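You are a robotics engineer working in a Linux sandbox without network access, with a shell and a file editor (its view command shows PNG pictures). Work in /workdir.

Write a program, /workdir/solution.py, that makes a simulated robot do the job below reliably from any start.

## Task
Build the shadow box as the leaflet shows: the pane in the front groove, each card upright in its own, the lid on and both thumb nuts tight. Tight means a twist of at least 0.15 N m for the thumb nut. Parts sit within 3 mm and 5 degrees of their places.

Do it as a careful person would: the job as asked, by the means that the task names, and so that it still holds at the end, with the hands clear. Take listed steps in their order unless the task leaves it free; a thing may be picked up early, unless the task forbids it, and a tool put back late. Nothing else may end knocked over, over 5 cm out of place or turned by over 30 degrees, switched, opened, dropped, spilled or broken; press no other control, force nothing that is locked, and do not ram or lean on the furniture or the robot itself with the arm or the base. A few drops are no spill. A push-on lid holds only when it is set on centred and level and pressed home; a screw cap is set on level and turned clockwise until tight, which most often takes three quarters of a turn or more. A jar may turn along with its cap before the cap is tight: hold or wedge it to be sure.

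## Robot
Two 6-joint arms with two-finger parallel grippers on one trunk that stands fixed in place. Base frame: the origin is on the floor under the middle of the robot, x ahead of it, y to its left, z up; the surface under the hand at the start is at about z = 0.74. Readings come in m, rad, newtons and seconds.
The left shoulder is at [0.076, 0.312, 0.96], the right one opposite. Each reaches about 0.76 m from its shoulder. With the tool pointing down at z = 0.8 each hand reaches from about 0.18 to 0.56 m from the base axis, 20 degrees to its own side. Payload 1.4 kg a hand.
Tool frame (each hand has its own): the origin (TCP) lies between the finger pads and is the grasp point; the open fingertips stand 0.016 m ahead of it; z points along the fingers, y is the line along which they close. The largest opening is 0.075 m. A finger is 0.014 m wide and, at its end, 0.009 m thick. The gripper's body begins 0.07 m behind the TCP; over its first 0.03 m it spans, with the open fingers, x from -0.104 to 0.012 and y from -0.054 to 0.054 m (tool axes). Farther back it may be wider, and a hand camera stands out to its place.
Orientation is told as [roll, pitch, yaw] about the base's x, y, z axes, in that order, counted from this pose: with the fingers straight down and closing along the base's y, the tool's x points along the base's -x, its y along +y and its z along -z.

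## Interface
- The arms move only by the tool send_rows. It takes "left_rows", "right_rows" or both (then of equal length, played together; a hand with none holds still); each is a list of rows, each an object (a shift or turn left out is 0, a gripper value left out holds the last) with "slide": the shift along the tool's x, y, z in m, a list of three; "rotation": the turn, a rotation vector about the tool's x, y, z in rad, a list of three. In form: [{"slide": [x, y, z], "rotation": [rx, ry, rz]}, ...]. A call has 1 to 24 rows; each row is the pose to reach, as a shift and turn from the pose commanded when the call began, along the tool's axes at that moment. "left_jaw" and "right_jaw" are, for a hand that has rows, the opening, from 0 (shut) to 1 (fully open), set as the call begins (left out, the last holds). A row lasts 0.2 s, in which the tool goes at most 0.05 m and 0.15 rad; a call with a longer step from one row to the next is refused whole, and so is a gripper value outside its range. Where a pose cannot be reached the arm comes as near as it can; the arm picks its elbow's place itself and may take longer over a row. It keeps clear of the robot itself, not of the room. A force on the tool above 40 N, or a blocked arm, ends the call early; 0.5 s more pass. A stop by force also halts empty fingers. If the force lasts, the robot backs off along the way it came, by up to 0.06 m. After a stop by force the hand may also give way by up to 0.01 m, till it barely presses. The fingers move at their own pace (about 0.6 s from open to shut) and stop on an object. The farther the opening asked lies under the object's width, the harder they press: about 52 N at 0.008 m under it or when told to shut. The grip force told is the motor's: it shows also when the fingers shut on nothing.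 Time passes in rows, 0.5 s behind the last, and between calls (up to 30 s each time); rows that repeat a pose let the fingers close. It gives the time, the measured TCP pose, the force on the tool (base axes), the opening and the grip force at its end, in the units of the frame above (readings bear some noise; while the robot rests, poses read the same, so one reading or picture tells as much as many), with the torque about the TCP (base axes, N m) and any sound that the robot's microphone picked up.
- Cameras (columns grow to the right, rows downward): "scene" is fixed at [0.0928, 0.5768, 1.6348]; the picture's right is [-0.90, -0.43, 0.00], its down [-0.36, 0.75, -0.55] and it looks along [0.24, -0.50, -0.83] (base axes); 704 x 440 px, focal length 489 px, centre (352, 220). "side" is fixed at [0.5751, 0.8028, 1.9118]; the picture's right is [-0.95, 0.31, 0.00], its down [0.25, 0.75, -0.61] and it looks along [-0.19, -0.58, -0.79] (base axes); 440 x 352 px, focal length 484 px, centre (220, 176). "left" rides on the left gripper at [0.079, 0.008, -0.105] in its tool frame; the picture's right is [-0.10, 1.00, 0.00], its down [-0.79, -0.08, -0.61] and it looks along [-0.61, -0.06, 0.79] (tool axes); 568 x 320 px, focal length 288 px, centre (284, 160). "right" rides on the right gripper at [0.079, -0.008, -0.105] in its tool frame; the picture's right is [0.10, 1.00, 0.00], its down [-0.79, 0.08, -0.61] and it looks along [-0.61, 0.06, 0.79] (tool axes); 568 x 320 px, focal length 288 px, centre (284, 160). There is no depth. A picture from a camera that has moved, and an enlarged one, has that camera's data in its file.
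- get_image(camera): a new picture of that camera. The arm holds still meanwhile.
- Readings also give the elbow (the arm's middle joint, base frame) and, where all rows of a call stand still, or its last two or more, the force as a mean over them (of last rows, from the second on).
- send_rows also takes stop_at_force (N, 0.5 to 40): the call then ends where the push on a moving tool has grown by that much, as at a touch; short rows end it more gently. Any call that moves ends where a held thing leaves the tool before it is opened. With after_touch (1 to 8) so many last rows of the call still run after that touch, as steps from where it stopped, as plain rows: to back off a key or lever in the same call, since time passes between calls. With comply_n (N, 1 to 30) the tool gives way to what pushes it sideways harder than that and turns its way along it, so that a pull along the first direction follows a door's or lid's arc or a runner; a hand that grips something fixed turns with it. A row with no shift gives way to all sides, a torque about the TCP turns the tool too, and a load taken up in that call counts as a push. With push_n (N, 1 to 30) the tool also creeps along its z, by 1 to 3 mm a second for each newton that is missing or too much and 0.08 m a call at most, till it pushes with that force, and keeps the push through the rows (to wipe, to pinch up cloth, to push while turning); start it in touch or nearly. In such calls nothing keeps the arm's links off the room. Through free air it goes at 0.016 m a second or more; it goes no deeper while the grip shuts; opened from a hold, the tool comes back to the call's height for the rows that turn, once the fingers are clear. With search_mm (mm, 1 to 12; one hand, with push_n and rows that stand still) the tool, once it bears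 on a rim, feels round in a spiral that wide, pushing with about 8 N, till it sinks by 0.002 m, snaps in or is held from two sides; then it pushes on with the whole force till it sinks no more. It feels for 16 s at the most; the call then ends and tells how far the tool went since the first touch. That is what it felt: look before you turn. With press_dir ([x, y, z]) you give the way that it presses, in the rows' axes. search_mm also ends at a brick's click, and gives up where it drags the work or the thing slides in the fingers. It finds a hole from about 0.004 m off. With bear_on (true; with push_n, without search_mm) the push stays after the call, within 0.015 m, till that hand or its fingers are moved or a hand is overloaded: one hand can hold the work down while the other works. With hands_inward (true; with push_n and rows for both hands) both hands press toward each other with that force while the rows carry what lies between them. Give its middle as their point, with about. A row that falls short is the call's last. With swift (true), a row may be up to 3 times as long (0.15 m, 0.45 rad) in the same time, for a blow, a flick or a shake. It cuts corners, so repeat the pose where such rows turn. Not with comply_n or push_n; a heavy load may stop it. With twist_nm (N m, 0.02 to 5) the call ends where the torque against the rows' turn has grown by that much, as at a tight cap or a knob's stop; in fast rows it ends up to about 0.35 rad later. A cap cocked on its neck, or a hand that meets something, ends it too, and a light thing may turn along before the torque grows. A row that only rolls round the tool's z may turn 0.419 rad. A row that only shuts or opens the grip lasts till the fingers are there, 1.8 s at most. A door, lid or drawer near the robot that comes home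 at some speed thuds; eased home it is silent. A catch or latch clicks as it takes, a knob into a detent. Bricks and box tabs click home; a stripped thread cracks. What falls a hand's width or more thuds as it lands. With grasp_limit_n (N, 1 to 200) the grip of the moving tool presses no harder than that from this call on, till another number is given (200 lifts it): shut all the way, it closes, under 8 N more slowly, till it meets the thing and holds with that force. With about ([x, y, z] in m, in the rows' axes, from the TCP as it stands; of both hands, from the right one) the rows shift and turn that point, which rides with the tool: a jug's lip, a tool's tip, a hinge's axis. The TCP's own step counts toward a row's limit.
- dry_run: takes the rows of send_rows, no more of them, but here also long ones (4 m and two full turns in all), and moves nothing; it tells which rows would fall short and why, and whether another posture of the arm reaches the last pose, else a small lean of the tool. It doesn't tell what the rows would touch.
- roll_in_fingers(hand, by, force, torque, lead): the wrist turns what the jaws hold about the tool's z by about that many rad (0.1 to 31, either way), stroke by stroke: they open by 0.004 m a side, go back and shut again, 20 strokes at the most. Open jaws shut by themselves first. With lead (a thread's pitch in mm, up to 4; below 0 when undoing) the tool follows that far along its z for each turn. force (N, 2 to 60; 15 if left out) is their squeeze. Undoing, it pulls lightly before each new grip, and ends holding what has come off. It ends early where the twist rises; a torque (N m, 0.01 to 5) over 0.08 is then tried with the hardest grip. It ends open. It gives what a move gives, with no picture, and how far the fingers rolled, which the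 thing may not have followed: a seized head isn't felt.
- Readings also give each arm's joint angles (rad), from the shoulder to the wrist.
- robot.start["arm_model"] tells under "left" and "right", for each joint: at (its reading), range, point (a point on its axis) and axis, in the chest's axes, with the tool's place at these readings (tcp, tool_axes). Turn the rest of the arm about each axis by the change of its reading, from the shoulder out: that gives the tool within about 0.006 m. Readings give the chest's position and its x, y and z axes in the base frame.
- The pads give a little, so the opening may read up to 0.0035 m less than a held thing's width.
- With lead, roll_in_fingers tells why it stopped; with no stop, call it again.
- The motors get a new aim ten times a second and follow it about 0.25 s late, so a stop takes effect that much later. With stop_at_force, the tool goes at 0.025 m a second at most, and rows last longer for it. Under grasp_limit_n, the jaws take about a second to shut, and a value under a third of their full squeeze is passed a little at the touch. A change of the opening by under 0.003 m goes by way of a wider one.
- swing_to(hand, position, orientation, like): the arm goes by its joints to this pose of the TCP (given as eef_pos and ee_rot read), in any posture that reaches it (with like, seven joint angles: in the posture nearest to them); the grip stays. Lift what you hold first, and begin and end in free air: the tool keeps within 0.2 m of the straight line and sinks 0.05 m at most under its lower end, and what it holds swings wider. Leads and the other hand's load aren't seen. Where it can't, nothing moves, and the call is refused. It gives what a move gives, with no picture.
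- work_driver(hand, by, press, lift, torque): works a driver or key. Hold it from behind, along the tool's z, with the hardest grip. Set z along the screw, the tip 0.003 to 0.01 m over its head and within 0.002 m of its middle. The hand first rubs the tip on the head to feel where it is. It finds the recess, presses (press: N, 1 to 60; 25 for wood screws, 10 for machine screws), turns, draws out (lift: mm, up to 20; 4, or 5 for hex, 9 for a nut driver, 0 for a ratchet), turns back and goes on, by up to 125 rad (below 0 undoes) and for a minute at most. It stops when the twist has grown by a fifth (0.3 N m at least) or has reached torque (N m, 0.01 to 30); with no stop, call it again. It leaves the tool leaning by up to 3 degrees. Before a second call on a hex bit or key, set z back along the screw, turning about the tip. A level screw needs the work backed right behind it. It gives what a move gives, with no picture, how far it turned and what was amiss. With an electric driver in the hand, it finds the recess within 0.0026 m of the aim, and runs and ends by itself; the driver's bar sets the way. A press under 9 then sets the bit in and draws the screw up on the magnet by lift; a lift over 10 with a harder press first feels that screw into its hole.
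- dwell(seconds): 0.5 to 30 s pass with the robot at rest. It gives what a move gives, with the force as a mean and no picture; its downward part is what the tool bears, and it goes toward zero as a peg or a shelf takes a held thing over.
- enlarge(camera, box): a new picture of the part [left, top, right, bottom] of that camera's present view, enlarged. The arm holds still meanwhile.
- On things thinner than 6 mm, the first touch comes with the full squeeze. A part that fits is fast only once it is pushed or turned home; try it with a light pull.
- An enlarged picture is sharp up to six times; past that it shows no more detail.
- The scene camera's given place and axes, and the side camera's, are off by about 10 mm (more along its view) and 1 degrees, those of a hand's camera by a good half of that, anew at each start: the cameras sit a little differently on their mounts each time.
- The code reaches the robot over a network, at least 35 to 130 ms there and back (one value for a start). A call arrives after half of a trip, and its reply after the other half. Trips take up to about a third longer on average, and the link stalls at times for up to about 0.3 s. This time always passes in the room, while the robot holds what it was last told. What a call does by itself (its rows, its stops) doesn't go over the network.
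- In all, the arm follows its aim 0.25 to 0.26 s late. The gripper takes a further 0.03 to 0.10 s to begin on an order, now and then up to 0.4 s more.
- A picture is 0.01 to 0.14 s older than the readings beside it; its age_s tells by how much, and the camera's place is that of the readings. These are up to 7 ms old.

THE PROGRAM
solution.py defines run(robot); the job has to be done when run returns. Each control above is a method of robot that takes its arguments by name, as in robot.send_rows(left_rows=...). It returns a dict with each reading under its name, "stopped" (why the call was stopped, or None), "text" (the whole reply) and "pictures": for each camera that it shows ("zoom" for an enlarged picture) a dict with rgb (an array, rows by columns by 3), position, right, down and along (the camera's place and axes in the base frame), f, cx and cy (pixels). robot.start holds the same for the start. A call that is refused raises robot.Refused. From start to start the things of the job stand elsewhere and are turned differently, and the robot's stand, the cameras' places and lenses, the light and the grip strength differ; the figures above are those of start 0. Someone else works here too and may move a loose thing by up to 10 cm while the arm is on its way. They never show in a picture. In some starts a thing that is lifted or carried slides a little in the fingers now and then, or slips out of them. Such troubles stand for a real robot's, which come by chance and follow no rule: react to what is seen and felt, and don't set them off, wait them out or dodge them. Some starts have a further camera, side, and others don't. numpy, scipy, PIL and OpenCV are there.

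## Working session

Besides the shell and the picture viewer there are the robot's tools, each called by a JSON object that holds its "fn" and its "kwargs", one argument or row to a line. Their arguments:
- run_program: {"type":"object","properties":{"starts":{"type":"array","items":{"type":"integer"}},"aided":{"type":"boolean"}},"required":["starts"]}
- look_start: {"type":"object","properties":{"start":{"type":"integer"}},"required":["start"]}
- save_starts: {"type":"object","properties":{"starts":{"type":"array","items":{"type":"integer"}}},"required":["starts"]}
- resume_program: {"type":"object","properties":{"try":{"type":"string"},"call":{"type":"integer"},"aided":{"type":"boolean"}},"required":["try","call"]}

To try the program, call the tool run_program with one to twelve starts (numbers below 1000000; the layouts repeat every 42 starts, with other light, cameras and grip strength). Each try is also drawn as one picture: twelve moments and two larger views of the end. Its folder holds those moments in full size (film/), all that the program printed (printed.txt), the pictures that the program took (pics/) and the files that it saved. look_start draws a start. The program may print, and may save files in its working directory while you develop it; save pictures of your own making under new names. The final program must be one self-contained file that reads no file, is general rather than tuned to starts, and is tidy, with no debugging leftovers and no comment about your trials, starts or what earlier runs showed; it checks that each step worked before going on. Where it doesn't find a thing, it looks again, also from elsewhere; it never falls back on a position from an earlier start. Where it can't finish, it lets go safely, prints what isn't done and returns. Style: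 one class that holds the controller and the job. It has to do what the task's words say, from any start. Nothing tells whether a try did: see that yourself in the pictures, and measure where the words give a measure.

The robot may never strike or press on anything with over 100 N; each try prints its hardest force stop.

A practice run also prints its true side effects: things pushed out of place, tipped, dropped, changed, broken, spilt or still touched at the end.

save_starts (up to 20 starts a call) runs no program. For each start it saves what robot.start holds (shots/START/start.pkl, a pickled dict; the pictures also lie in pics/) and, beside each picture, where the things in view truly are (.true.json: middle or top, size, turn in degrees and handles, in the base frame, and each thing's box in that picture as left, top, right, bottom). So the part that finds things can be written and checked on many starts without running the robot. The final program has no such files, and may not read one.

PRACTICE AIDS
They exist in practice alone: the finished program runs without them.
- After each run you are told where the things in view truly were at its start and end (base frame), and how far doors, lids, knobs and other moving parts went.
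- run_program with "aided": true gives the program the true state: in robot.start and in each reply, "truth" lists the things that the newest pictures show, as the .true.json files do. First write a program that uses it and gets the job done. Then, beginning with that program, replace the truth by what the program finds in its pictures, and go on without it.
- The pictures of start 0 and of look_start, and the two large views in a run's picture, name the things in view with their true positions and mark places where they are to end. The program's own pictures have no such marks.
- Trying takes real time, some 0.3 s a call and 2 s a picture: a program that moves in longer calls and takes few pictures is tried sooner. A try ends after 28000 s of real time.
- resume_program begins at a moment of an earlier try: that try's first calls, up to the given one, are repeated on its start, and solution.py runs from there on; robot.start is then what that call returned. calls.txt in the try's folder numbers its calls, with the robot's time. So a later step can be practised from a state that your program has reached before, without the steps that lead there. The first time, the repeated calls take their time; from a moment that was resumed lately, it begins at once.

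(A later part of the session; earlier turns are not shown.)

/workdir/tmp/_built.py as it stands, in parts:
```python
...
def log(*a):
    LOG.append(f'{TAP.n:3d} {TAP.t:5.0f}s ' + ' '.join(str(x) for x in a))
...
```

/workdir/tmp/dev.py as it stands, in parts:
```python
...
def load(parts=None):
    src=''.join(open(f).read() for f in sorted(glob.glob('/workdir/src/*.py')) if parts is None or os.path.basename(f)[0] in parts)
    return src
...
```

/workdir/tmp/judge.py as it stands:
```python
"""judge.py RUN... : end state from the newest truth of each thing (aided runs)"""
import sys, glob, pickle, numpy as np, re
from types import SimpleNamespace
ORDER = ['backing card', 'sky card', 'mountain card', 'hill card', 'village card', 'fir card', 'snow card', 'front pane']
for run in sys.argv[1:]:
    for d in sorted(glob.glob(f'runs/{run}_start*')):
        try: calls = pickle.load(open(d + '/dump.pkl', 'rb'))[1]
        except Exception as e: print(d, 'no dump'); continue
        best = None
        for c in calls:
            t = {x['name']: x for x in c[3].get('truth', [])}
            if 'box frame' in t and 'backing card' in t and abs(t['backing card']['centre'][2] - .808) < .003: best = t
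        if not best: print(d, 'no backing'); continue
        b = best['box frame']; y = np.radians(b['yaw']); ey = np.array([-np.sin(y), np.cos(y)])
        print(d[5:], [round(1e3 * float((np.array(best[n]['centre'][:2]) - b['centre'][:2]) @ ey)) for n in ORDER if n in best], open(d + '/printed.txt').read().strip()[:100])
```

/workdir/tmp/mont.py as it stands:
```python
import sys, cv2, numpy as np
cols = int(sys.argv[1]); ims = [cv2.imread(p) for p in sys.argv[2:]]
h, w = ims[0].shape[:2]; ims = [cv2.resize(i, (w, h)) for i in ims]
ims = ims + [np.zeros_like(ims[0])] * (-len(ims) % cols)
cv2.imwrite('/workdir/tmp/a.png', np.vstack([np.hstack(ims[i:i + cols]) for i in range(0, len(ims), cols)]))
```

```bash
cd /workdir; python - <<'E'
import pickle,glob
for d in sorted(glob.glob('runs/0[234]?_start*')):
    try: calls=pickle.load(open(d+'/dump.pkl','rb'))[1]
    except Exception: continue
    L=open(d+'/log.txt').read().split('\n')
    for i,c in enumerate(calls):
        if 'search_mm' in c[2] and int(d[5:8])>=25:
            p=[x for x in calls[:i] if 't' in x[3] and 'left_eef_pos' in x[3]][-1]
            h='left' if 'left_rows' in c[2] else 'right'
            import numpy as np
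            mv=(np.array(c[3][h+'_eef_pos'])-p[3][h+'_eef_pos'])*1e3
            al=[l for l in L if 'ALIGN' in l and abs(int(l.split()[0])-c[0])<=3]
            print(d[5:],c[0],f"{c[3]['t']-p[3]['t']:.0f}s",mv.round(1),(c[3]['stopped'] or '')[:60],'|',' | '.join(l.split('mid')[-1][:70] if 'mid' in l else l[18:50] for l in al))
E
python - <<'E'
import pickle
calls=pickle.load(open('/workdir/runs/040_start297/dump.pkl','rb'))[1]
print([c for c in calls if c[0]==416][0][3]['text'][:900])
E
```

```text
025_start130 480 17s [-1.3  1.1 -1.8]  | 
025_start132 391 17s [-2.9  0.8 -3.4]  | 
025_start140 328 17s [-0.9  1.2 -1.8]  | 
025_start141 350 20s [ 1.7 -1.1 -6.4]  |  believed [-0.2 0.1 8.8] true [1.0 -0.3 8.0] tilt 1 |  believed [-0.9 0.3 6.5] true [0.3 0.3 6.0] tilt 0
025_start143 342 20s [ 0.5 -1.1 -6.6]  |  believed [0.5 -0.7 9.3] true [0.2 -1.1 9.0] tilt 0 |  believed [0.8 1.6 6.4] true [0.5 0.3 6.0] tilt 0
026_start138 418 21s [ 0.  -1.1 -5.5]  |  believed [0.8 1.3 9.3] true [0.8 0.7 9.0] tilt 1 |  believed [0.0 0.3 6.2] true [0.2 -0.6 6.0] tilt 0
026_start169 339 19s [ 1.3  2.4 -4.8]  |  believed [-0.2 -1.3 9.6] true [0.6 -1.5 9.0] tilt 1 |  believed [-0.1 0.3 6.6] true [-0.6 0.4 6.0] tilt 0
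026_start173 443 20s [ 0.4 -1.4 -1.1]  |  believed [-0.5 0.1 9.6] true [-0.6 0.1 9.0] tilt 1 |  believed [-0.6 0.3 9.7] true [-0.6 0.1 9.0] tilt 2
026_start176 498 19s [ 0.4  0.8 -5.3]  |  believed [-1.8 0.7 9.2] true [-1.4 0.8 9.0] tilt 1 |  believed [-0.5 0.1 6.1] true [-0.5 0.3 6.0] tilt 0
026_start184 465 20s [-3.4  0.8 -4.3]  |  believed [-0.6 -0.2 8.8] true [-1.2 -0.6 9.0] tilt 1 |  believed [0.7 1.3 6.0] true [0.8 -0.1 6.0] tilt 0
027_start126 360 20s [-0.6 -3.1 -5. ]  |  believed [0.8 -0.4 9.5] true [2.2 -0.5 9.0] tilt 0 |  believed [-0.9 0.8 6.5] true [0.0 0.0 6.0] tilt 0
027_start126 504 20s [-0.7  1.4 -1. ]  |  believed [0.5 0.9 9.5] true [2.9 2.1 9.0] tilt 1 |  believed [-0.2 0.4 9.1] true [2.6 1.2 9.0] tilt 1
027_start126 527 20s [ 2.9 -2.9 -4.8]  |  believed [0.4 0.2 9.2] true [2.6 1.2 9.0] tilt 1 |  believed [-1.7 -0.1 6.2] true [0.0 0.0 6.0] tilt 0
027_start210 483 20s [-0.5 -1.6 -6.8]  |  believed [1.2 -0.4 9.3] true [2.0 -0.3 9.0] tilt 0 |  believed [-0.2 0.0 6.3] true [0.1 0.4 6.0] tilt 0
027_start211 365 19s [-0.8 -1.5 -6.6]  |  believed [0.4 -1.0 9.2] true [0.8 -1.4 9.0] tilt 0 |  believed [-0.5 0.2 6.1] true [0.2 -0.1 6.0] tilt 0
027_start213 564 20s [-0.1  0.7 -0.9]  |  believed [-0.8 0.6 9.7] true [29.4 155.3 9.0] tilt 0 |  believed [-1.4 0.3 9.6] true [29.6 156.2 9.0] tilt 1
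027_start213 587 19s [ 2.4 -0.7 -6.1]  |  believed [0.5 0.3 8.6] true [27.4 155.6 9.0] tilt 1 |  believed [0.7 -1.2 5.7] true [27.8 157.6 6.0] tilt 0
027_start214 374 19s [ 0.8 -0.6 -0.3]  |  believed [1.3 -0.6 9.3] true [1.5 -1.9 9.0] tilt 1 |  believed [1.1 -0.5 9.3] true [1.5 -1.9 9.0] tilt 2
027_start214 394 19s [ 1.1 -1.6 -0.2]  |  believed [0.7 -1.1 9.4] true [1.5 -1.9 9.0] tilt 1 |  believed [0.4 -1.0 9.5] true [0.7 -2.5 9.0] tilt 2
027_start214 557 20s [-1.2 -4.1 -4.5]  |  believed [-0.1 -1.3 9.2] true [1.0 -1.3 9.0] tilt 0 |  believed [-1.2 0.7 6.1] true [-0.5 0.6 6.0] tilt 0
027_start216 383 20s [-0.8  0.6 -1.1]  |  believed [-0.2 1.6 9.4] true [-0.9 3.0 9.0] tilt 1 |  believed [-0.5 1.7 9.3] true [-0.9 3.0 9.0] tilt 0
027_start217 499 19s [ 6.  -3.1 -6.2]  |  believed [-2.2 -1.7 9.8] true [-1.2 -0.7 9.0] tilt 1 |  believed [0.1 -1.2 6.2] true [0.5 0.3 6.0] tilt 0
027_start219 484 19s [-0.3 -0.5 -0.7]  |  believed [-2.1 -0.5 9.3] true [-2.5 -1.0 9.0] tilt 1 |  believed [-3.1 0.1 9.2] true [-3.5 -0.7 9.0] tilt 0
030_start20 371 21s [ 2.2  0.7 -4.1]  |  True [-0.8 0.2 9.0][-0.8 -0.2 0 |  True [0.3 -0.9 6.0][0.3 -0.3 -0
030_start21 383 21s [-1.7 -0.3 -4.8]  |  True [-0.1 0.4 9.6][0.2 -0.1 0. |  True [-1.4 0.2 6.8][-0.8 1.4 0.
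030_start22 514 20s [-2.6  2.  -4.1]  |  True [-0.9 -0.7 12.8][-0.8 -1.7 |  True [0.7 0.2 9.2][-2.0 -3.4 2.
030_start23 386 21s [ 0.2 -0.4 -4.2]  |  True [-0.3 1.1 7.6][0.2 0.3 -0. |  True [-0.6 1.4 7.7][0.8 0.5 -1.
030_start23 407 21s [ 0.5 -0.7 -5.8]  |  True [0.5 0.5 9.0][0.2 0.2 0.3] |  True [-0.7 -0.5 6.2][-0.0 -0.4 
030_start24 489 20s [ 0.7 -1.1 -1.6]  |  True [1.6 0.5 9.4][0.5 0.0 -0.1 |  True [0.8 0.7 9.5][0.3 1.9 -0.6
030_start25 204 5s [  2.3   6.5 -22.9] stopped in row 6 (right hand): it sank and bears again, or i | 
030_start30 355 21s [ 0.8  2.2 -7.2]  |  True [-0.7 0.0 9.2][-0.2 -0.2 0 |  True [0.7 0.4 4.5][1.3 2.1 -0.6
030_start30 500 21s [-1.5  1.7 -6.3]  |  True [0.2 -0.7 9.4][1.8 0.3 0.4 |  True [-1.1 -1.3 7.1][0.6 -0.3 -
030_start31 518 21s [-0.2  2.4 -5.9]  |  True [1.1 -0.5 10.0][0.7 0.9 0. |  True [-0.1 -1.2 2.7][3.6 2.4 0.
034_start255 430 19s [-2.1 -0.7 -6. ]  |  believed [-0.9 -0.1 9.2] true [-0.3 -1.9 9.0] tilt 1 |  believed [-0.1 1.7 6.1] true [0.2 -0.6 6.0] tilt 0
034_start266 359 18s [-0.1 -0.6 -0.7]  |  believed [0.1 -1.3 9.2] true [-0.6 -2.2 9.0] tilt 0 |  believed [-0.1 -1.5 9.4] true [-0.6 -2.2 9.0] tilt 1
034_start266 540 19s [ 5.3  0.3 -5.4]  |  believed [-0.1 -0.7 10.7] true [-1.0 -1.7 10.0] tilt 2 |  believed [0.6 1.0 7.0] true [0.2 0.1 6.0] tilt 0
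034_start29 492 19s [ 2.2 -0.2 -6. ]  |  believed [1.0 0.6 9.3] true [2.0 0.3 9.0] tilt 0 |  believed [-0.6 0.2 6.2] true [0.0 0.0 6.0] tilt 0
034_start63 349 19s [ 0.8 -0.3 -1. ]  |  believed [-0.8 -0.9 10.2] true [-0.3 -2.0 9.0] tilt 1 |  believed [-0.9 -0.8 10.1] true [-1.1 -1.3 9.0] tilt 2
034_start64 482 19s [ 0.7  1.8 -4.6]  |  believed [-0.4 -0.8 13.5] true [-0.4 -0.3 10.0] tilt 6 |  believed [-0.3 0.5 9.1] true [-0.8 -0.6 6.0] tilt 2
034_start64 563 18s [ 7.4 -0.8 -8.1]  |  believed [0.5 -0.6 19.2] true [-0.9 -1.6 16.0] tilt 6 |  believed [-1.9 -5.1 10.7] true [-3.3 -6.4 9.0] tilt 3
034_start64 739 17s [-3.8 -5.9 -1.4]  | 
034_start70 499 19s [ 0.8 -2.2 -1.1]  |  believed [-1.0 -0.2 9.2] true [-1.6 -1.5 9.0] tilt 1 |  believed [-1.6 -0.2 9.4] true [-1.6 -1.5 9.0] tilt 1
034_start70 527 19s [-0.3  0.  -0.6]  |  believed [-0.8 -0.4 9.4] true [-2.0 -2.5 9.0] tilt 1 |  believed [-1.5 -0.3 9.5] true [-2.0 -2.5 9.0] tilt 2
035_start266 359 18s [-0.1 -0.6 -0.7]  | 
035_start266 540 19s [ 5.3  0.3 -5.4]  | 
036_start266 5 10s [ -3.3  -3.  -16.2] stopped in row 6 (right hand): it sank and bears again, or i | 
036_start266 10 8s [ 14.4  -5.8 -22.6] stopped in row 6 (right hand): it sank and bears again, or i | 
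036_start266 17 5s [  3.6   0.6 -17.9] stopped in row 6 (right hand): it sank and bears again, or i | 
036_start266 23 4s [  3.2   1.5 -18.8] stopped in row 6 (right hand): it sank and bears again, or i | 
038_start258 419 19s [ 0.9  0.3 -8.3]  |  believed [0.1 0.6 10.0] true [0.1 1.3 10.0] tilt 1 |  believed [-0.0 -0.6 6.2] true [0.6 -0.0 6.0] tilt 0
038_start266 477 19s [ -0.4  -0.2 -10.9]  |  believed [0.3 -0.2 12.6] true [-0.3 -0.7 12.0] tilt 1 |  believed [0.2 0.4 6.2] true [-0.4 0.3 6.0] tilt 0
038_start269 364 19s [-0.1 -0.7 -8.4]  |  believed [-0.5 0.1 11.7] true [-0.3 0.3 11.0] tilt 1 |  believed [1.4 2.2 2.6] true [0.6 0.7 6.0] tilt 0
038_start269 385 20s [ 0.3  0.  -9.1]  |  believed [0.3 1.2 11.6] true [1.6 0.4 11.0] tilt 1 |  believed [-1.2 -0.1 6.3] true [0.3 -0.3 6.0] tilt 0
038_start64 390 19s [-1.5 -0.5 -9.9]  |  believed [-2.6 -1.0 8.4] true [-2.5 -0.8 11.0] tilt 1 |  believed [0.0 0.8 4.7] true [-0.4 0.1 6.0] tilt 0
040_start296 518 20s [ 0.6 -1.3 -1.2]  |  believed [-0.4 -0.7 9.4] true [-1.5 -2.1 9.0] tilt 1 |  believed [-0.5 -0.8 9.0] true [-1.5 -2.1 9.0] tilt 1
040_start296 570 20s [ 8.  -4.2 -5.8]  |  believed [1.1 0.2 9.2] true [2.1 1.2 9.0] tilt 1 |  believed [0.2 -0.8 7.3] true [-0.7 0.7 7.0] tilt 0
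040_start297 416 19s [ 0.9 -1.1 -0.5]  |  believed [-0.3 -1.1 8.8] true [-0.3 -2.0 9.0] tilt 1 |  believed [-0.6 -0.8 8.9] true [-0.3 -2.0 9.0] tilt 1
040_start305 338 6s [ -0.6  -0.1 -21.8] stopped in row 6 (right hand): it sank and bears again, or i | 
040_start306 402 20s [ 3.2 -0.5 -8.3]  |  believed [-1.0 -0.5 12.1] true [-0.2 -1.2 10.0] tilt 2 |  believed [-0.1 1.4 6.3] true [0.1 0.8 6.0] tilt 0
040_start306 535 20s [-0.4  0.5 -6.5]  |  believed [0.1 0.6 9.8] true [0.4 2.1 9.0] tilt 2 |  believed [-0.4 -0.7 6.8] true [-0.6 -1.0 6.0] tilt 0
t: 692.3
left_eef_pos: [0.2783, 0.0568, 1.0039]
left_ee_rot: [0.523, -0.129, -1.984]
left_ft_force: [0.0, -0.4, 1.2]
left_mean force: [0.28, -0.3, 0.07]
left_wrist_torque: [0.01, 0.02, -0.02]
left_grip_width: 0.0746
left_finger_force: 0.1
left_joint angles: [1.056, -0.152, 0.0, 1.977, 0.817, 1.784, -0.948]
left_elbow: [0.0509, 0.318, 1.2201]
right_eef_pos: [0.4327, -0.083, 0.8959]
right_ee_rot: [-0.037, -0.012, -0.719]
right_ft_force: [-2.7, -1.3, 8.2]
right_mean force: [0.18, -0.78, 8.56]
right_wrist_torque: [0.03, 0.01, -0.01]
right_grip_width: 0.0228
right_finger_force: 53.9
right_joint angles: [0.443, 0.763, 0.0, 1.107, 1.3, 1.595, 1.164]
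right_elbow: [0.244, -0.2151, 1.1506]
right joints allow a turn about the tool's z of: [0.873, -3.316]
the right tool went since the first touch: [0.0004, -0.0001, 0.0001]
chest position: [-0.0002, 0.0001, 0.9601]
chest axes: [[1.0, 0.0, 0.0001], [0
```

```bash
cd /workdir; sed -n '/before pane/,$p' runs/040_start305/log.txt | cut -c1-170 | head -40; ls runs/040_start305 | grep "f29[34]\|f30[01]\|f30[78]"; python tmp/mont.py 2 runs/040_start305/f293_right.jpg runs/040_start305/f294_right.jpg runs/040_start305/f300_right.jpg runs/040_start305/f301_right.jpg
```

```text
282   479s ==  before pane real 998s cpu 161s
282   479s GRASP pane right [-8 0 100] tilt -30
283   484s     travel l [0.374 0.225 1.127] left [-2.4 1.2 -2.5] room 0.54 free 100 w 75.3
284   487s     travel r [0.398 -0.207 0.900] left [0.9 -0.5 -0.6] room 0.49 free 40 w 27.6
285   487s   find pane holder [285] share 0.88 n 175 [-2.1 -0.8 -0.6][-0.2 -0.0 0.3] 0.1s
286   489s     slide r [-0.3 0.8 -31.9] left [-0.7 0.3 1.3][0.2 -0.6 -0.1] F [-0.8 0.4 1.1] w 27.6
287   491s     slide r [0.8 -1.0 -24.7] left [0.4 -0.4 1.6][0.1 -0.2 -0.1] F [0.0 -0.7 1.6] w 27.6
288   492s   grasped True w 1.7
289   495s     slide r [0.0 0.0 130.0] left [-2.1 0.4 -2.2][-0.3 -0.0 0.1] F [-0.1 -0.8 -1.9] w 1.7
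290   500s     travel r [0.382 0.012 0.993] left [0.3 2.5 0.9] room 0.36 free 31 w 1.7
291   504s     travel l [0.198 0.177 1.088] left [0.4 -1.4 0.9] room 0.15 free 97 w 75.3
294   505s   find box [293] share 0.61 n 860 [-0.6 0.8 -0.2][0.1 0.4 0.1] 0.5s
294   505s   find box [294] share 0.54 n 332 [-3.2 0.1 -0.2][-0.5 0.8 0.1] 0.3s
294   505s   find right [294, 293] share 0.27 n 88 [-3.1 -0.3 1.9][0.5 1.4 -0.7] 0.1s
294   505s   find right [294, 293] share 0.32 n 100 [-10.3 -0.7 -8.7][0.8 2.6 -0.9] 12.9s
294   505s   ALIGN False [-5.0 2.0 132.0][-0.3 1.6 -1.1] mid believed [-3.6 2.3 132.0] true [-1.0 0.0 132.0] tilt 2
295   520s     slide r [0.0 0.0 5.0] left [-0.6 0.0 -1.2][0.0 -0.0 -0.0] F [-1.0 -0.9 -0.8] w 1.7
296   520s   find box [296] share 0.42 n 589 [1.8 0.1 1.2][0.2 -0.2 0.1] 0.5s
296   520s   find box [296] share 0.42 n 589 [1.8 0.1 1.1][0.2 -0.1 0.1] 1.5s
297   524s     travel r [0.383 0.011 0.994] left [0.4 0.5 0.6] room 0.36 free 32 w 1.7
298   526s     travel l [0.214 0.143 1.084] left [1.1 -0.2 -1.1] room 0.44 free 69 w 75.3
301   527s   find box [300] share 0.57 n 813 [1.3 0.5 -0.6][0.5 -0.1 -0.3] 0.6s
301   527s   find box [301] share 0.55 n 308 [-0.1 1.2 -1.4][-0.3 0.2 -0.4] 0.4s
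301   527s   find right [301, 300] share 0.32 n 93 [-3.4 -0.3 -0.2][-0.5 0.3 -0.9] 0.1s
301   527s   find right [301, 300] share 0.36 n 99 [-3.5 -0.4 -0.2][-0.6 0.3 -0.8] 10.3s
301   527s   ALIGN False [-1.6 3.2 133.9][-0.0 0.8 -0.1] mid believed [-0.9 3.2 133.9] true [1.0 1.0 134.0] tilt 1
302   540s     slide r [0.0 0.0 5.0] left [0.9 -0.5 -1.2][0.0 0.0 0.2] F [-2.9 -2.5 -2.0] w 1.7
303   540s   find box [303] share 0.42 n 597 [1.1 -1.4 1.7][0.2 -0.3 0.1] 0.5s
303   540s   find box [303] share 0.42 n 600 [1.2 -1.4 1.7][0.2 -0.3 0.1] 1.3s
304   543s     travel r [0.384 0.010 0.995] left [0.4 -0.3 1.7] room 0.36 free 31 w 1.7
305   545s     travel l [0.214 0.143 1.083] left [-0.5 -0.6 0.5] room 0.44 free 67 w 75.3
308   546s   find box [307] share 0.58 n 816 [-0.6 0.8 -1.0][0.6 -0.1 0.1] 0.5s
308   546s   find box [308] share 0.55 n 313 [-1.9 1.5 -1.1][-0.1 0.4 -0.1] 0.3s
308   546s   find right [308, 307] share 0.31 n 85 [-3.6 -0.3 0.0][-0.6 0.3 -0.9] 0.1s
308   546s   find right [308, 307] share 0.29 n 101 [8.2 -0.3 18.3][0.5 -1.5 -0.8] 9.7s
308   546s   ALIGN False [-1.7 2.5 133.2][-0.1 0.9 -0.2] mid believed [-0.9 2.5 133.2] true [1.0 0.0 133.0] tilt 1
309   558s     slide r [0.0 0.0 5.0] left [0.8 1.0 -0.3][-0.3 0.3 0.2] F [-1.0 -0.5 -1.8] w 1.7
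310   558s   find box [310] share 0.42 n 589 [0.1 -1.0 0.4][0.1 -0.3 0.3] 0.5s
310   558s   find box [310] share 0.41 n 588 [0.1 -1.0 0.4][0.1 -0.3 0.3] 1.5s
311   561s     travel r [0.384 0.012 0.994] left [-0.6 0.1 -1.4] room 0.36 free 34 w 1.7
f293_box.jpg
f293_right.jpg
f294_box.jpg
f294_right.jpg
f300_box.jpg
f300_right.jpg
f301_box.jpg
f301_right.jpg
f307_box.jpg
f307_right.jpg
f308_box.jpg
f308_right.jpg
```

View /workdir/tmp/a.png

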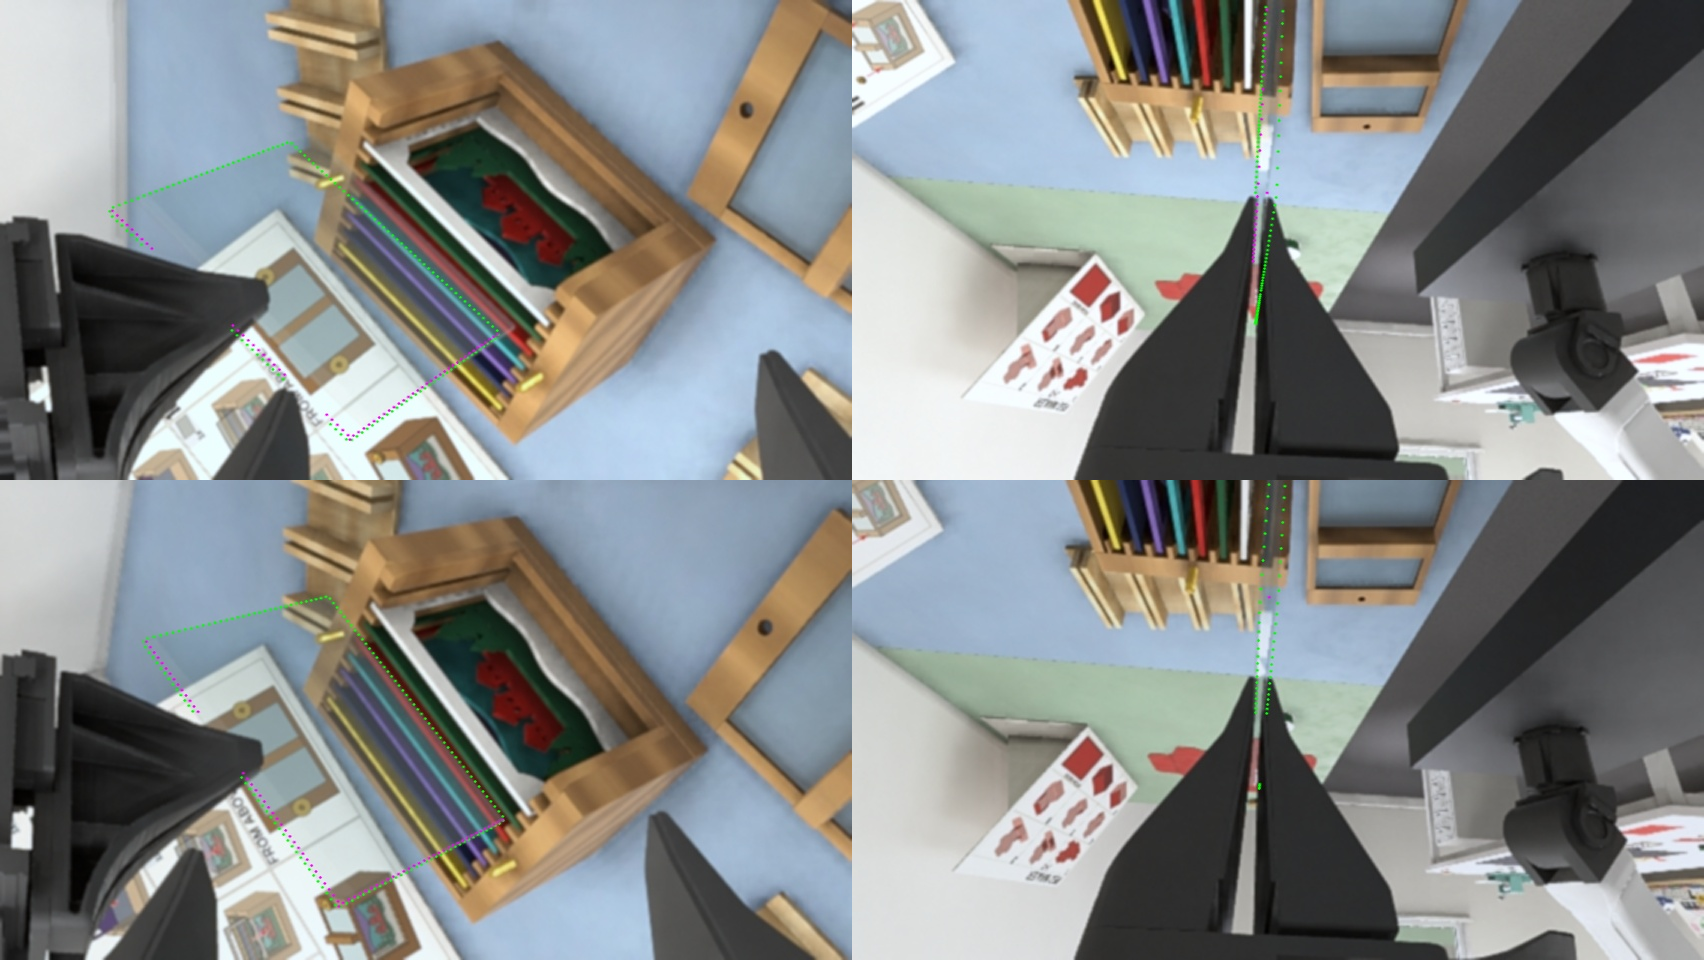

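```bash
cd /workdir; cat src/e_vision.py; python tmp/st.py 040; python tmp/judge.py 040
```

```text
# ---------------------------------------------------------------- pictures

def chroma(rgb):
    logs = np.log(np.asarray(rgb, np.float32) + 12)
    return logs[..., 0] - logs[..., 1], logs[..., 2] - logs[..., 1]


def white_balance(picture):
    """Channel gains that make the robot's dark parts grey."""
    rgb = cv2.blur(np.asarray(picture['rgb'], np.float32), (5, 5)).reshape(-1, 3)
    dark = rgb[(rgb.mean(1) > 25) & (rgb.mean(1) < 75) & (np.hypot(*chroma(rgb)) < 0.25)]
    return np.float32(np.median(dark[:, 1:2] / dark, axis=0)) if len(dark) > 100 else np.ones(3, np.float32)


def likeness(colour, rgb):
    """From 0 to 1: how well pixels suit a colour. An overexposed pixel may be further off in hue."""
    hue, leeway, palest, deepest, darkest, brightest = colour
    red, blue = chroma(rgb)
    off = abs(wrap(np.degrees(np.arctan2(blue, red)) - hue, 360))
    depth, level, glare = np.hypot(red, blue), rgb.mean(-1), np.clip(rgb.max(-1) - 220, 0, 25)
    room = [(leeway + glare - off) / 6, (depth - palest * (1 - glare / 80)) / 0.05, (deepest - depth) / 0.05,
            (level - darkest) / 20, (brightest - level) / 20]
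    return np.clip(np.min(room, axis=0) + 0.5, 0, 1)


def tinted(inner, outer):
    """From 0 to 1: how much the inner pixels look like the outer ones under the pale blue veil of a clear sheet."""
    veil = inner - 0.72 * outer
    level, blue = veil.mean(-1), veil[..., 1:].mean(-1) - veil[..., 0]
    return np.clip(np.min([(level - 12) / 12, (95 - level) / 20, (blue - 2.5) / 4, (26 - blue) / 8], axis=0) + 0.5, 0, 1)


def camera_pose(picture):
    pose = shift(*picture['position'])
    pose[:3, :3] = Rotation.from_matrix(np.array([picture['right'], picture['down'], picture['along']]).T).as_matrix()
    return pose


def make_lens(picture, pose):
    return SimpleNamespace(pose=pose, f=picture['f'], centre=np.array([picture['cx'], picture['cy']]) - 0.5,
                           size=np.array(picture['rgb'].shape[1::-1]))


def make_view(picture, pose, gains):
    """A picture with its lens, its camera's pose, and the things that may block its sight."""
    image = cv2.GaussianBlur(np.asarray(picture['rgb'], np.float32) * gains, (0, 0), 0.7)
    return SimpleNamespace(**vars(make_lens(picture, pose)), image=image, blockers=[], layers={})


def project(view, points):
    local = apply(inverse(view.pose), points)
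    return local[..., :2] / np.maximum(local[..., 2:], 0.005) * view.f + view.centre


def rays(view, pixels):
    return np.c_[(pixels - view.centre) / view.f, np.ones(len(pixels))] @ view.pose[:3, :3].T


def in_frame(view, pixels, border=2):
    return ((pixels > border) & (pixels < view.size - 1 - border)).all(-1)


def sample(image, pixels):
    pixels = np.float32(pixels)
    return cv2.remap(image, pixels[..., 0], pixels[..., 1], cv2.INTER_LINEAR, borderMode=cv2.BORDER_REPLICATE)


def covered(view, things):
    """One where the opaque ones of these (shape, pose) lie in the picture, zero elsewhere."""
    mask = np.zeros(view.image.shape[:2], np.float32)
    for shape, pose in things:
        for solid in shape.solids if shape.opaque else ():
            if (apply(inverse(view.pose) @ pose, solid)[:, 2] > 0.005).all():
                cv2.fillConvexPoly(mask, cv2.convexHull(np.int32(project(view, apply(pose, solid)).round())), 1)
    return mask


def colour_score(views, parts, poses, probes=48):
    """From 0 to 1 for each pose: how well the parts' colours fill their outlines and stay within them."""
    parts = [part for part in parts if part[0].opaque]
    within, around = np.zeros((2, len(poses), 2))
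    for view in views:
        sight = 1 - covered(view, view.blockers)
        blur = 3 * MM * view.f / np.linalg.norm(poses[:, :3, 3].mean(0) - view.pose[:3, 3])
        cameras = np.float32((inverse(view.pose) @ poses)[:, :3])
        for shape, offset in parts:
            if shape.colour not in view.layers:
                view.layers[shape.colour] = cv2.GaussianBlur(likeness(shape.colour, view.image), (0, 0), blur)
            layers = np.pad(np.dstack([view.layers[shape.colour] * sight, sight]), ((1, 1), (1, 1), (0, 0)))
            points = apply(offset, np.vstack([shape.inside[:probes], shape.outside[::48 // probes]]))
            for batch in (slice(first, first + 20000) for first in range(0, len(poses), 20000)):
                local = cameras[batch] @ np.float32(np.c_[points, np.ones(len(points))].T)
                pixels = local[:, :2] * (view.f / np.maximum(local[:, 2:], 0.005)) + np.float32(view.centre[:, None] + 1)
                found = sample(layers, pixels.swapaxes(1, 2))
                within[batch] += found[:, :probes].sum(1)
                around[batch] += found[:, probes:].sum(1)
    return within[:, 0] / (within[:, 1] + 0.4 * probes * len(parts) + 1e-9) * (1 - around[:, 0] / (around[:, 1] + 1))


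def likely_poses(views, parts, poses, count):
    """The poses with the best colour scores; no two alike."""
    if len(poses) > 4000:
        poses = poses[np.argsort(-colour_score(views, parts, poses, 8))[:max(4000, len(poses) // 25)]]
    score, best = colour_score(views, parts, poses), []
    while len(best) < count and score.max() > 0:
        best.append(poses[score.argmax()])
        near = np.linalg.norm(poses[:, :3, 3] - best[-1][:3, 3], axis=1) < 20 * MM
        score[near & (poses[:, :3, 0] @ best[-1][:3, 0] > 0.94)] = -1
    return best


def visible_edges(view, shape, pose, blockers, rough=False, limit=600):
    """The shape's edge points that the view shows (rough: on its silhouette), with their outward normals."""
    eye = view.pose[:3, 3]
    sight = apply(inverse(pose), eye) - shape.points
    faces = [(normals * sight).sum(1) > 0 for normals in (shape.first, shape.second)]
    outline = faces[0] != faces[1]
    index = np.flatnonzero(outline | (faces[0] & shape.sharp))
    index = index[in_frame(view, project(view, apply(pose, shape.points[index])))]
    points = shape.points[index]
    pixels = project(view, apply(pose, points))
    tangent = project(view, apply(pose, points + MM * shape.along[index])) - pixels
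    normal = tangent[:, ::-1] * [1, -1] / np.maximum(np.linalg.norm(tangent, axis=1), 1e-9)[:, None]
    outward = project(view, apply(pose, points + MM * (shape.first + shape.second)[index])) - pixels
    normal *= np.where((outward * normal).sum(1) < 0, -1, 1)[:, None]
    column, row = np.clip(pixels + 2.5 * normal, 0, view.size - 1).round().astype(int).T
    border = outline[index] & (covered(view, [(shape, pose)])[row, column] == 0)
    keep = np.flatnonzero(border | (not rough))
    for other, where in blockers:
        keep = keep[~hidden_by(other, where, eye, apply(pose, points[keep]))]
    if len(keep) > limit:
        keep = keep[np.linspace(0, len(keep) - 1, limit).astype(int)]
    return SimpleNamespace(points=points[keep], pixels=pixels[keep], normal=normal[keep], border=border[keep],
                           outline=outline[index][keep], length=np.linalg.norm(tangent[keep], axis=1))


def edge_candidates(view, shape, edges, reach):
    """For each edge point, offsets along its normal and how clear an edge of the shape lies there."""
    offsets = np.arange(-reach - 2.5, reach + 2.6, 0.5)
    line = edges.pixels[:, None] + offsets[None, :, None] * edges.normal[:, None]
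    tangent = (edges.normal[:, ::-1] * [1, -1])[:, None]
    colours = sum(sample(view.image, line + k * tangent) for k in (-2, -1, 0, 1, 2)) / 5
    level = np.sqrt(colours[:, 1:-1].mean(-1) + 20) / 11
    slope = np.linalg.norm(colours[:, 2:] - colours[:, :-2], axis=-1) / level
    before, peak, after = slope[:, 3:-5], slope[:, 4:-4], slope[:, 5:-3]
    offsets = offsets[5:-5] + 0.25 * np.clip((before - after) / np.minimum(before + after - 2 * peak, -1e-6), -1, 1)
    if shape.opaque:
        alike = likeness(shape.colour, colours)
        inner, outer = np.maximum(alike[:, :-10], alike[:, 2:-8]), alike[:, 10:]
        suits = np.where(edges.outline[:, None], inner, np.minimum(inner, outer))
        suits = np.where(edges.border[:, None], inner * (1 - 0.75 * np.minimum(outer, alike[:, 8:-2])), suits)
    else:
        suits = np.where(edges.outline[:, None], tinted(colours[:, :-10], colours[:, 10:]), 0.5)
    clear = np.clip((peak - 1.5) / 5, 0, 1) * (peak > before) * (peak >= after) * suits
    return offsets, clear * (1 + 0.25 * np.log1p(peak / 10))


def fit(views, parts, pose, sigma, reaches=(6, 4, 3, 2), prior=None):
    """Moves the pose of a rigid group of (shape, offset) till its edges lie on those in the views.

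    sigma: how far it may stray from the prior, along and about its own axes. reaches: how far
    edges are sought in each round, in pixels. Gives the pose, the share of the visible edge
    points that are matched, their number, and how firmly the pose is held (as a matrix root).
    """
    prior = pose if prior is None else prior
    stiffness = np.diag(1 / np.square(sigma))
    for reach in reaches:
        sets, placed = [], [(shape, pose @ offset) for shape, offset in parts]
        for view, (shape, offset) in itertools.product(views, parts):
            edges = visible_edges(view, shape, pose @ offset, view.blockers + placed, reach > 3)
            if len(edges.points) > 3:
                edges.points = apply(offset, edges.points)
                sets.append((view, edges, *edge_candidates(view, shape, edges, reach)))
        if not sets:
            return SimpleNamespace(pose=pose, share=0.0, count=0, firm=np.sqrt(stiffness))
        for width in (0.7 * reach, 0.45 * reach, 0.3 * reach):
            normal_matrix, pull, matched = stiffness.copy(), stiffness @ step_between(pose, prior), []
            for view, edges, offsets, clear in sets:
                local = apply(inverse(view.pose) @ pose, edges.points)
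                moved = ((project(view, apply(pose, edges.points)) - edges.pixels) * edges.normal).sum(1)
                miss = offsets - moved[:, None]
                merit = clear / (1 + np.square(miss / width)) ** 2
                best = merit.argmax(1)[:, None]
                weight, error = (np.take_along_axis(a, best, 1)[:, 0] for a in (merit, miss))
                slope = np.c_[edges.normal, -(edges.normal * local[:, :2]).sum(1) / local[:, 2]] * view.f / local[:, 2:]
                slope = slope @ view.pose[:3, :3].T @ pose[:3, :3]
                rows = np.c_[slope, np.cross(edges.points, slope)]
                weight = weight / (2.0 * width) ** 2
                normal_matrix += rows.T @ (rows * weight[:, None])
                pull += rows.T @ (error * weight)
                matched.append((np.minimum(clear, 1) * np.exp(-0.5 * np.square(miss / 0.8))).max(1))
            pose = pose @ step_pose(np.linalg.solve(normal_matrix, pull))
    matched = np.concatenate(matched)
    spread = np.linalg.inv(normal_matrix) + np.diag(np.square([0.15 * MM] * 3 + [0.08 * DEG] * 3))
    return SimpleNamespace(pose=pose, share=matched.mean(), count=matched.sum(),
                           firm=np.linalg.inv(np.linalg.cholesky(spread)))


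def reconcile(near, far):
    """The poses of two things on which two views agree best, given both fits in each; the far camera may be anywhere."""
    fits = [*near, *far]

    def poses(x):
        first, second, third = (found.pose @ step_pose(step) for found, step in zip(fits, x.reshape(3, 6)))
        return first, second, third, third @ inverse(first) @ second

    def misses(x):
        return np.concatenate([found.firm @ step_between(found.pose, pose) for found, pose in zip(fits, poses(x))])

    return poses(least_squares(misses, np.zeros(18), x_scale=MM).x)[:2]


def best_of(fits):
    return max(fits, key=lambda found: found.count * found.share)


def clearly_better(found, other):
    """The first of two fits, unless the other one matches clearly more edges."""
    return other if other.count > 1.12 * found.count + 10 else found


def trusted(found):
    return found.share > 0.33 and found.count > 18
040 backing   n  48 fail  0 rms [0.4 0.5 0.7] max [1.1 1.1 2.3] held share [0.53 0.63 0.74] far box [0.52 0.65 0.72]
040 sky       n  52 fail  0 rms [0.7 0.8 0.6] max [1.9 2.7 2.4] held share [0.46 0.57 0.62] far box [0.61 0.67 0.78]
040 mountain  n  48 fail  0 rms [0.5 0.5 0.5] max [1.1 1.1 0.9] held share [0.48 0.5  0.55] far box [0.51 0.57 0.64]
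040 hill      n  53 fail  0 rms [0.9 0.9 0.8] max [3.1 3.6 2.9] held share [0.45 0.48 0.57] far box [0.42 0.61 0.68]
040 village   n  49 fail  0 rms [0.6 0.8 0.8] max [1.8 2.2 2.4] held share [0.37 0.43 0.5 ] far box [0.52 0.56 0.66]
040 fir       n  48 fail  0 rms [0.6 0.7 0.6] max [1.3 1.6 1.6] held share [0.42 0.44 0.5 ] far box [0.56 0.59 0.67]
040 snow      n  58 fail  0 rms [1.9 0.9 2. ] max [6.1 2.1 6.4] held share [0.42 0.46 0.52] far box [0.43 0.45 0.66]
040 pane      n  49 fail  6 rms [0.6 0.7 1.4] max [2.7 1.6 4. ] held share [0.26 0.35 0.49] far box [0.42 0.48 0.65]
040 lid       n  36 fail  0 rms [1.1 1.4 0.8] max [3.7 5.7 2.3] held share [0.36 0.45 0.6 ] far box [0.42 0.45 0.58]
040 nut       n  81 fail  0 rms [0.7 0.9 0.6] max [1.8 2.2 2.1] held share [0.43 0.55 0.68] far box [0.46 0.55 0.7 ]
040_start294 [42, 30, 18, 6, -6, -18, -30, -42] 
040_start296 [42, 30, 18, 6, -6, -18, -30, -42] 
040_start297 [42, 30, 18, 5, -6, -18, -30, -42] Stopped: the first nut was not found again. Not done: first nut, second nut.
040_start301 [42, 31, 18, 6, -6, -18, -30, -42] 
040_start304 [42, 30, 18, 6, -6, -17, -30, -42] 
040_start305 [43, 30, 18, 6, -6, -18, -30, -23] Stopped: the pane does not go into its place. Not done: pane, lid, first nut, second nut.
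040_start306 [42, 30, 18, 6, -6, -18, -30, -42] 
040_start308 [42, 30, 18, 6, -6, -18, -31, -42] 
040_start316 [42, 29, 17, 5, -6, -19, -30, -42] 
040_start319 [42, 30, 18, 5, -6, -18, -31, -42] 
040_start320 [42, 30, 18, 6, -6, -18, -30, -42] 
040_start322 [42, 30, 18, 6, -6, -18, -30, -42] 
```

```bash
cd /workdir; python - <<'E'
import pickle,glob,numpy as np
first=True
for d in sorted(glob.glob('runs/0[234]?_start*')):
    try: calls=pickle.load(open(d+'/dump.pkl','rb'))[1]
    except Exception: continue
    L=open(d+'/log.txt').read().split('\n')
    for i,c in enumerate(calls):
        if 'search_mm' in c[2] and int(d[5:8])>=25 and not c[3]['stopped']:
            ks=[k for k in c[3] if 'touch' in k]
            if first: print([k for k in c[3]]); first=False
            al=[l for l in L if 'ALIGN' in l and 0<int(l.split()[0])-c[0]<=3]
            if al: print(d[5:],c[0],[(np.array(c[3][k])*1e3).round(1) for k in ks],' | '.join(l.split('mid')[-1][:70] if 'mid' in l else l[18:50] for l in al))
E
```

```text
['stopped', 'text', 't', 'left_eef_pos', 'left_ee_rot', 'left_ft_force', 'left_mean force', 'left_wrist_torque', 'left_grip_width', 'left_finger_force', 'left_joint angles', 'left_elbow', 'right_eef_pos', 'right_ee_rot', 'right_ft_force', 'right_mean force', 'right_wrist_torque', 'right_grip_width', 'right_finger_force', 'right_joint angles', 'right_elbow', "right joints allow a turn about the tool's z of", 'the right tool went since the first touch', 'chest position', 'chest axes', 'truth']
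025_start141 350 [array([ 0.1,  0.1, -3.9])]  believed [-0.9 0.3 6.5] true [0.3 0.3 6.0] tilt 0
025_start143 342 [array([-1.6,  0.7, -5.9])]  believed [0.8 1.6 6.4] true [0.5 0.3 6.0] tilt 0
026_start138 418 [array([ 0.8, -1.4, -5.3])]  believed [0.0 0.3 6.2] true [0.2 -0.6 6.0] tilt 0
026_start169 339 [array([ 2. ,  1.3, -4.5])]  believed [-0.1 0.3 6.6] true [-0.6 0.4 6.0] tilt 0
026_start173 443 [array([ 0.1, -0.2,  0.1])]  believed [-0.6 0.3 9.7] true [-0.6 0.1 9.0] tilt 2
026_start176 498 [array([ 0. , -0.3, -2.3])]  believed [-0.5 0.1 6.1] true [-0.5 0.3 6.0] tilt 0
026_start184 465 [array([-2.7,  0.2, -3.7])]  believed [0.7 1.3 6.0] true [0.8 -0.1 6.0] tilt 0
027_start126 360 [array([-0.1, -2.3, -4.8])]  believed [-0.9 0.8 6.5] true [0.0 0.0 6.0] tilt 0
027_start126 504 [array([ 0.1, -0.3, -0.1])]  believed [-0.2 0.4 9.1] true [2.6 1.2 9.0] tilt 1
027_start126 527 [array([ 1.5, -1.8, -4.3])]  believed [-1.7 -0.1 6.2] true [0.0 0.0 6.0] tilt 0
027_start210 483 [array([-0.3, -1.3, -5.7])]  believed [-0.2 0.0 6.3] true [0.1 0.4 6.0] tilt 0
027_start211 365 [array([ 1.1, -1.5, -5.3])]  believed [-0.5 0.2 6.1] true [0.2 -0.1 6.0] tilt 0
027_start213 564 [array([ 0.3, -0.1,  0. ])]  believed [-1.4 0.3 9.6] true [29.6 156.2 9.0] tilt 1
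027_start213 587 [array([ 1.6,  0.4, -5.4])]  believed [0.7 -1.2 5.7] true [27.8 157.6 6.0] tilt 0
027_start214 374 [array([0.3, 0. , 0.1])]  believed [1.1 -0.5 9.3] true [1.5 -1.9 9.0] tilt 2
027_start214 394 [array([0.3, 0. , 0. ])]  believed [0.4 -1.0 9.5] true [0.7 -2.5 9.0] tilt 2
027_start214 557 [array([ 0.7, -1.1, -3.2])]  believed [-1.2 0.7 6.1] true [-0.5 0.6 6.0] tilt 0
027_start216 383 [array([ 0. , -0.4,  0. ])]  believed [-0.5 1.7 9.3] true [-0.9 3.0 9.0] tilt 0
027_start217 499 [array([ 3.3, -0.2, -4.9])]  believed [0.1 -1.2 6.2] true [0.5 0.3 6.0] tilt 0
027_start219 484 [array([-0.2, -0.4,  0.1])]  believed [-3.1 0.1 9.2] true [-3.5 -0.7 9.0] tilt 0
030_start20 371 [array([ 1.1,  1.5, -3.2])]  True [0.3 -0.9 6.0][0.3 -0.3 -0
030_start21 383 [array([ 0.2, -2. , -3.6])]  True [-1.4 0.2 6.8][-0.8 1.4 0.
030_start22 514 [array([-2.6,  0.6, -2.3])]  True [0.7 0.2 9.2][-2.0 -3.4 2.
030_start23 386 [array([ 0. , -0.2, -3.5])]  True [-0.6 1.4 7.7][0.8 0.5 -1.
030_start23 407 [array([ 0.1, -0.2, -2.8])]  True [-0.7 -0.5 6.2][-0.0 -0.4 
030_start24 489 [array([ 0.3, -0.2, -0.1])]  True [0.8 0.7 9.5][0.3 1.9 -0.6
030_start30 355 [array([ 2.1, -0.4, -5.4])]  True [0.7 0.4 4.5][1.3 2.1 -0.6
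030_start30 500 [array([ 1.4, -0.8, -4.7])]  True [-1.1 -1.3 7.1][0.6 -0.3 -
030_start31 518 [array([ 1.6, -0.7, -4.8])]  True [-0.1 -1.2 2.7][3.6 2.4 0.
034_start255 430 [array([-0.7, -1.7, -5.8])]  believed [-0.1 1.7 6.1] true [0.2 -0.6 6.0] tilt 0
034_start266 359 [array([ 0. , -0.3,  0. ])]  believed [-0.1 -1.5 9.4] true [-0.6 -2.2 9.0] tilt 1
034_start266 540 [array([ 2.4,  0.3, -3.9])]  believed [0.6 1.0 7.0] true [0.2 0.1 6.0] tilt 0
034_start29 492 [array([ 1.7,  0.1, -5.2])]  believed [-0.6 0.2 6.2] true [0.0 0.0 6.0] tilt 0
034_start63 349 [array([ 0.3, -0.1,  0.1])]  believed [-0.9 -0.8 10.1] true [-1.1 -1.3 9.0] tilt 2
034_start64 482 [array([-1.2,  0.6, -3. ])]  believed [-0.3 0.5 9.1] true [-0.8 -0.6 6.0] tilt 2
034_start64 563 [array([ 5.1, -2.1, -7. ])]  believed [-1.9 -5.1 10.7] true [-3.3 -6.4 9.0] tilt 3
034_start70 499 [array([ 0. , -0.5,  0. ])]  believed [-1.6 -0.2 9.4] true [-1.6 -1.5 9.0] tilt 1
034_start70 527 [array([-0.1, -0.5,  0.1])]  believed [-1.5 -0.3 9.5] true [-2.0 -2.5 9.0] tilt 2
038_start258 419 [array([-0.4, -0.3, -3.1])]  believed [-0.0 -0.6 6.2] true [0.6 -0.0 6.0] tilt 0
038_start266 477 [array([-0.1, -0.3, -3.2])]  believed [0.2 0.4 6.2] true [-0.4 0.3 6.0] tilt 0
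038_start269 364 [array([ 0.1, -0.3, -2.4])]  believed [1.4 2.2 2.6] true [0.6 0.7 6.0] tilt 0
038_start269 385 [array([-0.3, -0.1, -3. ])]  believed [-1.2 -0.1 6.3] true [0.3 -0.3 6.0] tilt 0
038_start64 390 [array([-0.1, -2.7, -5.6])]  believed [0.0 0.8 4.7] true [-0.4 0.1 6.0] tilt 0
040_start296 518 [array([-0.1, -0.3,  0. ])]  believed [-0.5 -0.8 9.0] true [-1.5 -2.1 9.0] tilt 1
040_start296 570 [array([ 4.8,  0. , -4.3])]  believed [0.2 -0.8 7.3] true [-0.7 0.7 7.0] tilt 0
040_start297 416 [array([ 0.4, -0.1,  0.1])]  believed [-0.6 -0.8 8.9] true [-0.3 -2.0 9.0] tilt 1
040_start306 402 [array([ 0. , -0.1, -3.4])]  believed [-0.1 1.4 6.3] true [0.1 0.8 6.0] tilt 0
040_start306 535 [array([ 0. , -0.5, -2.3])]  believed [-0.4 -0.7 6.8] true [-0.6 -1.0 6.0] tilt 0
```

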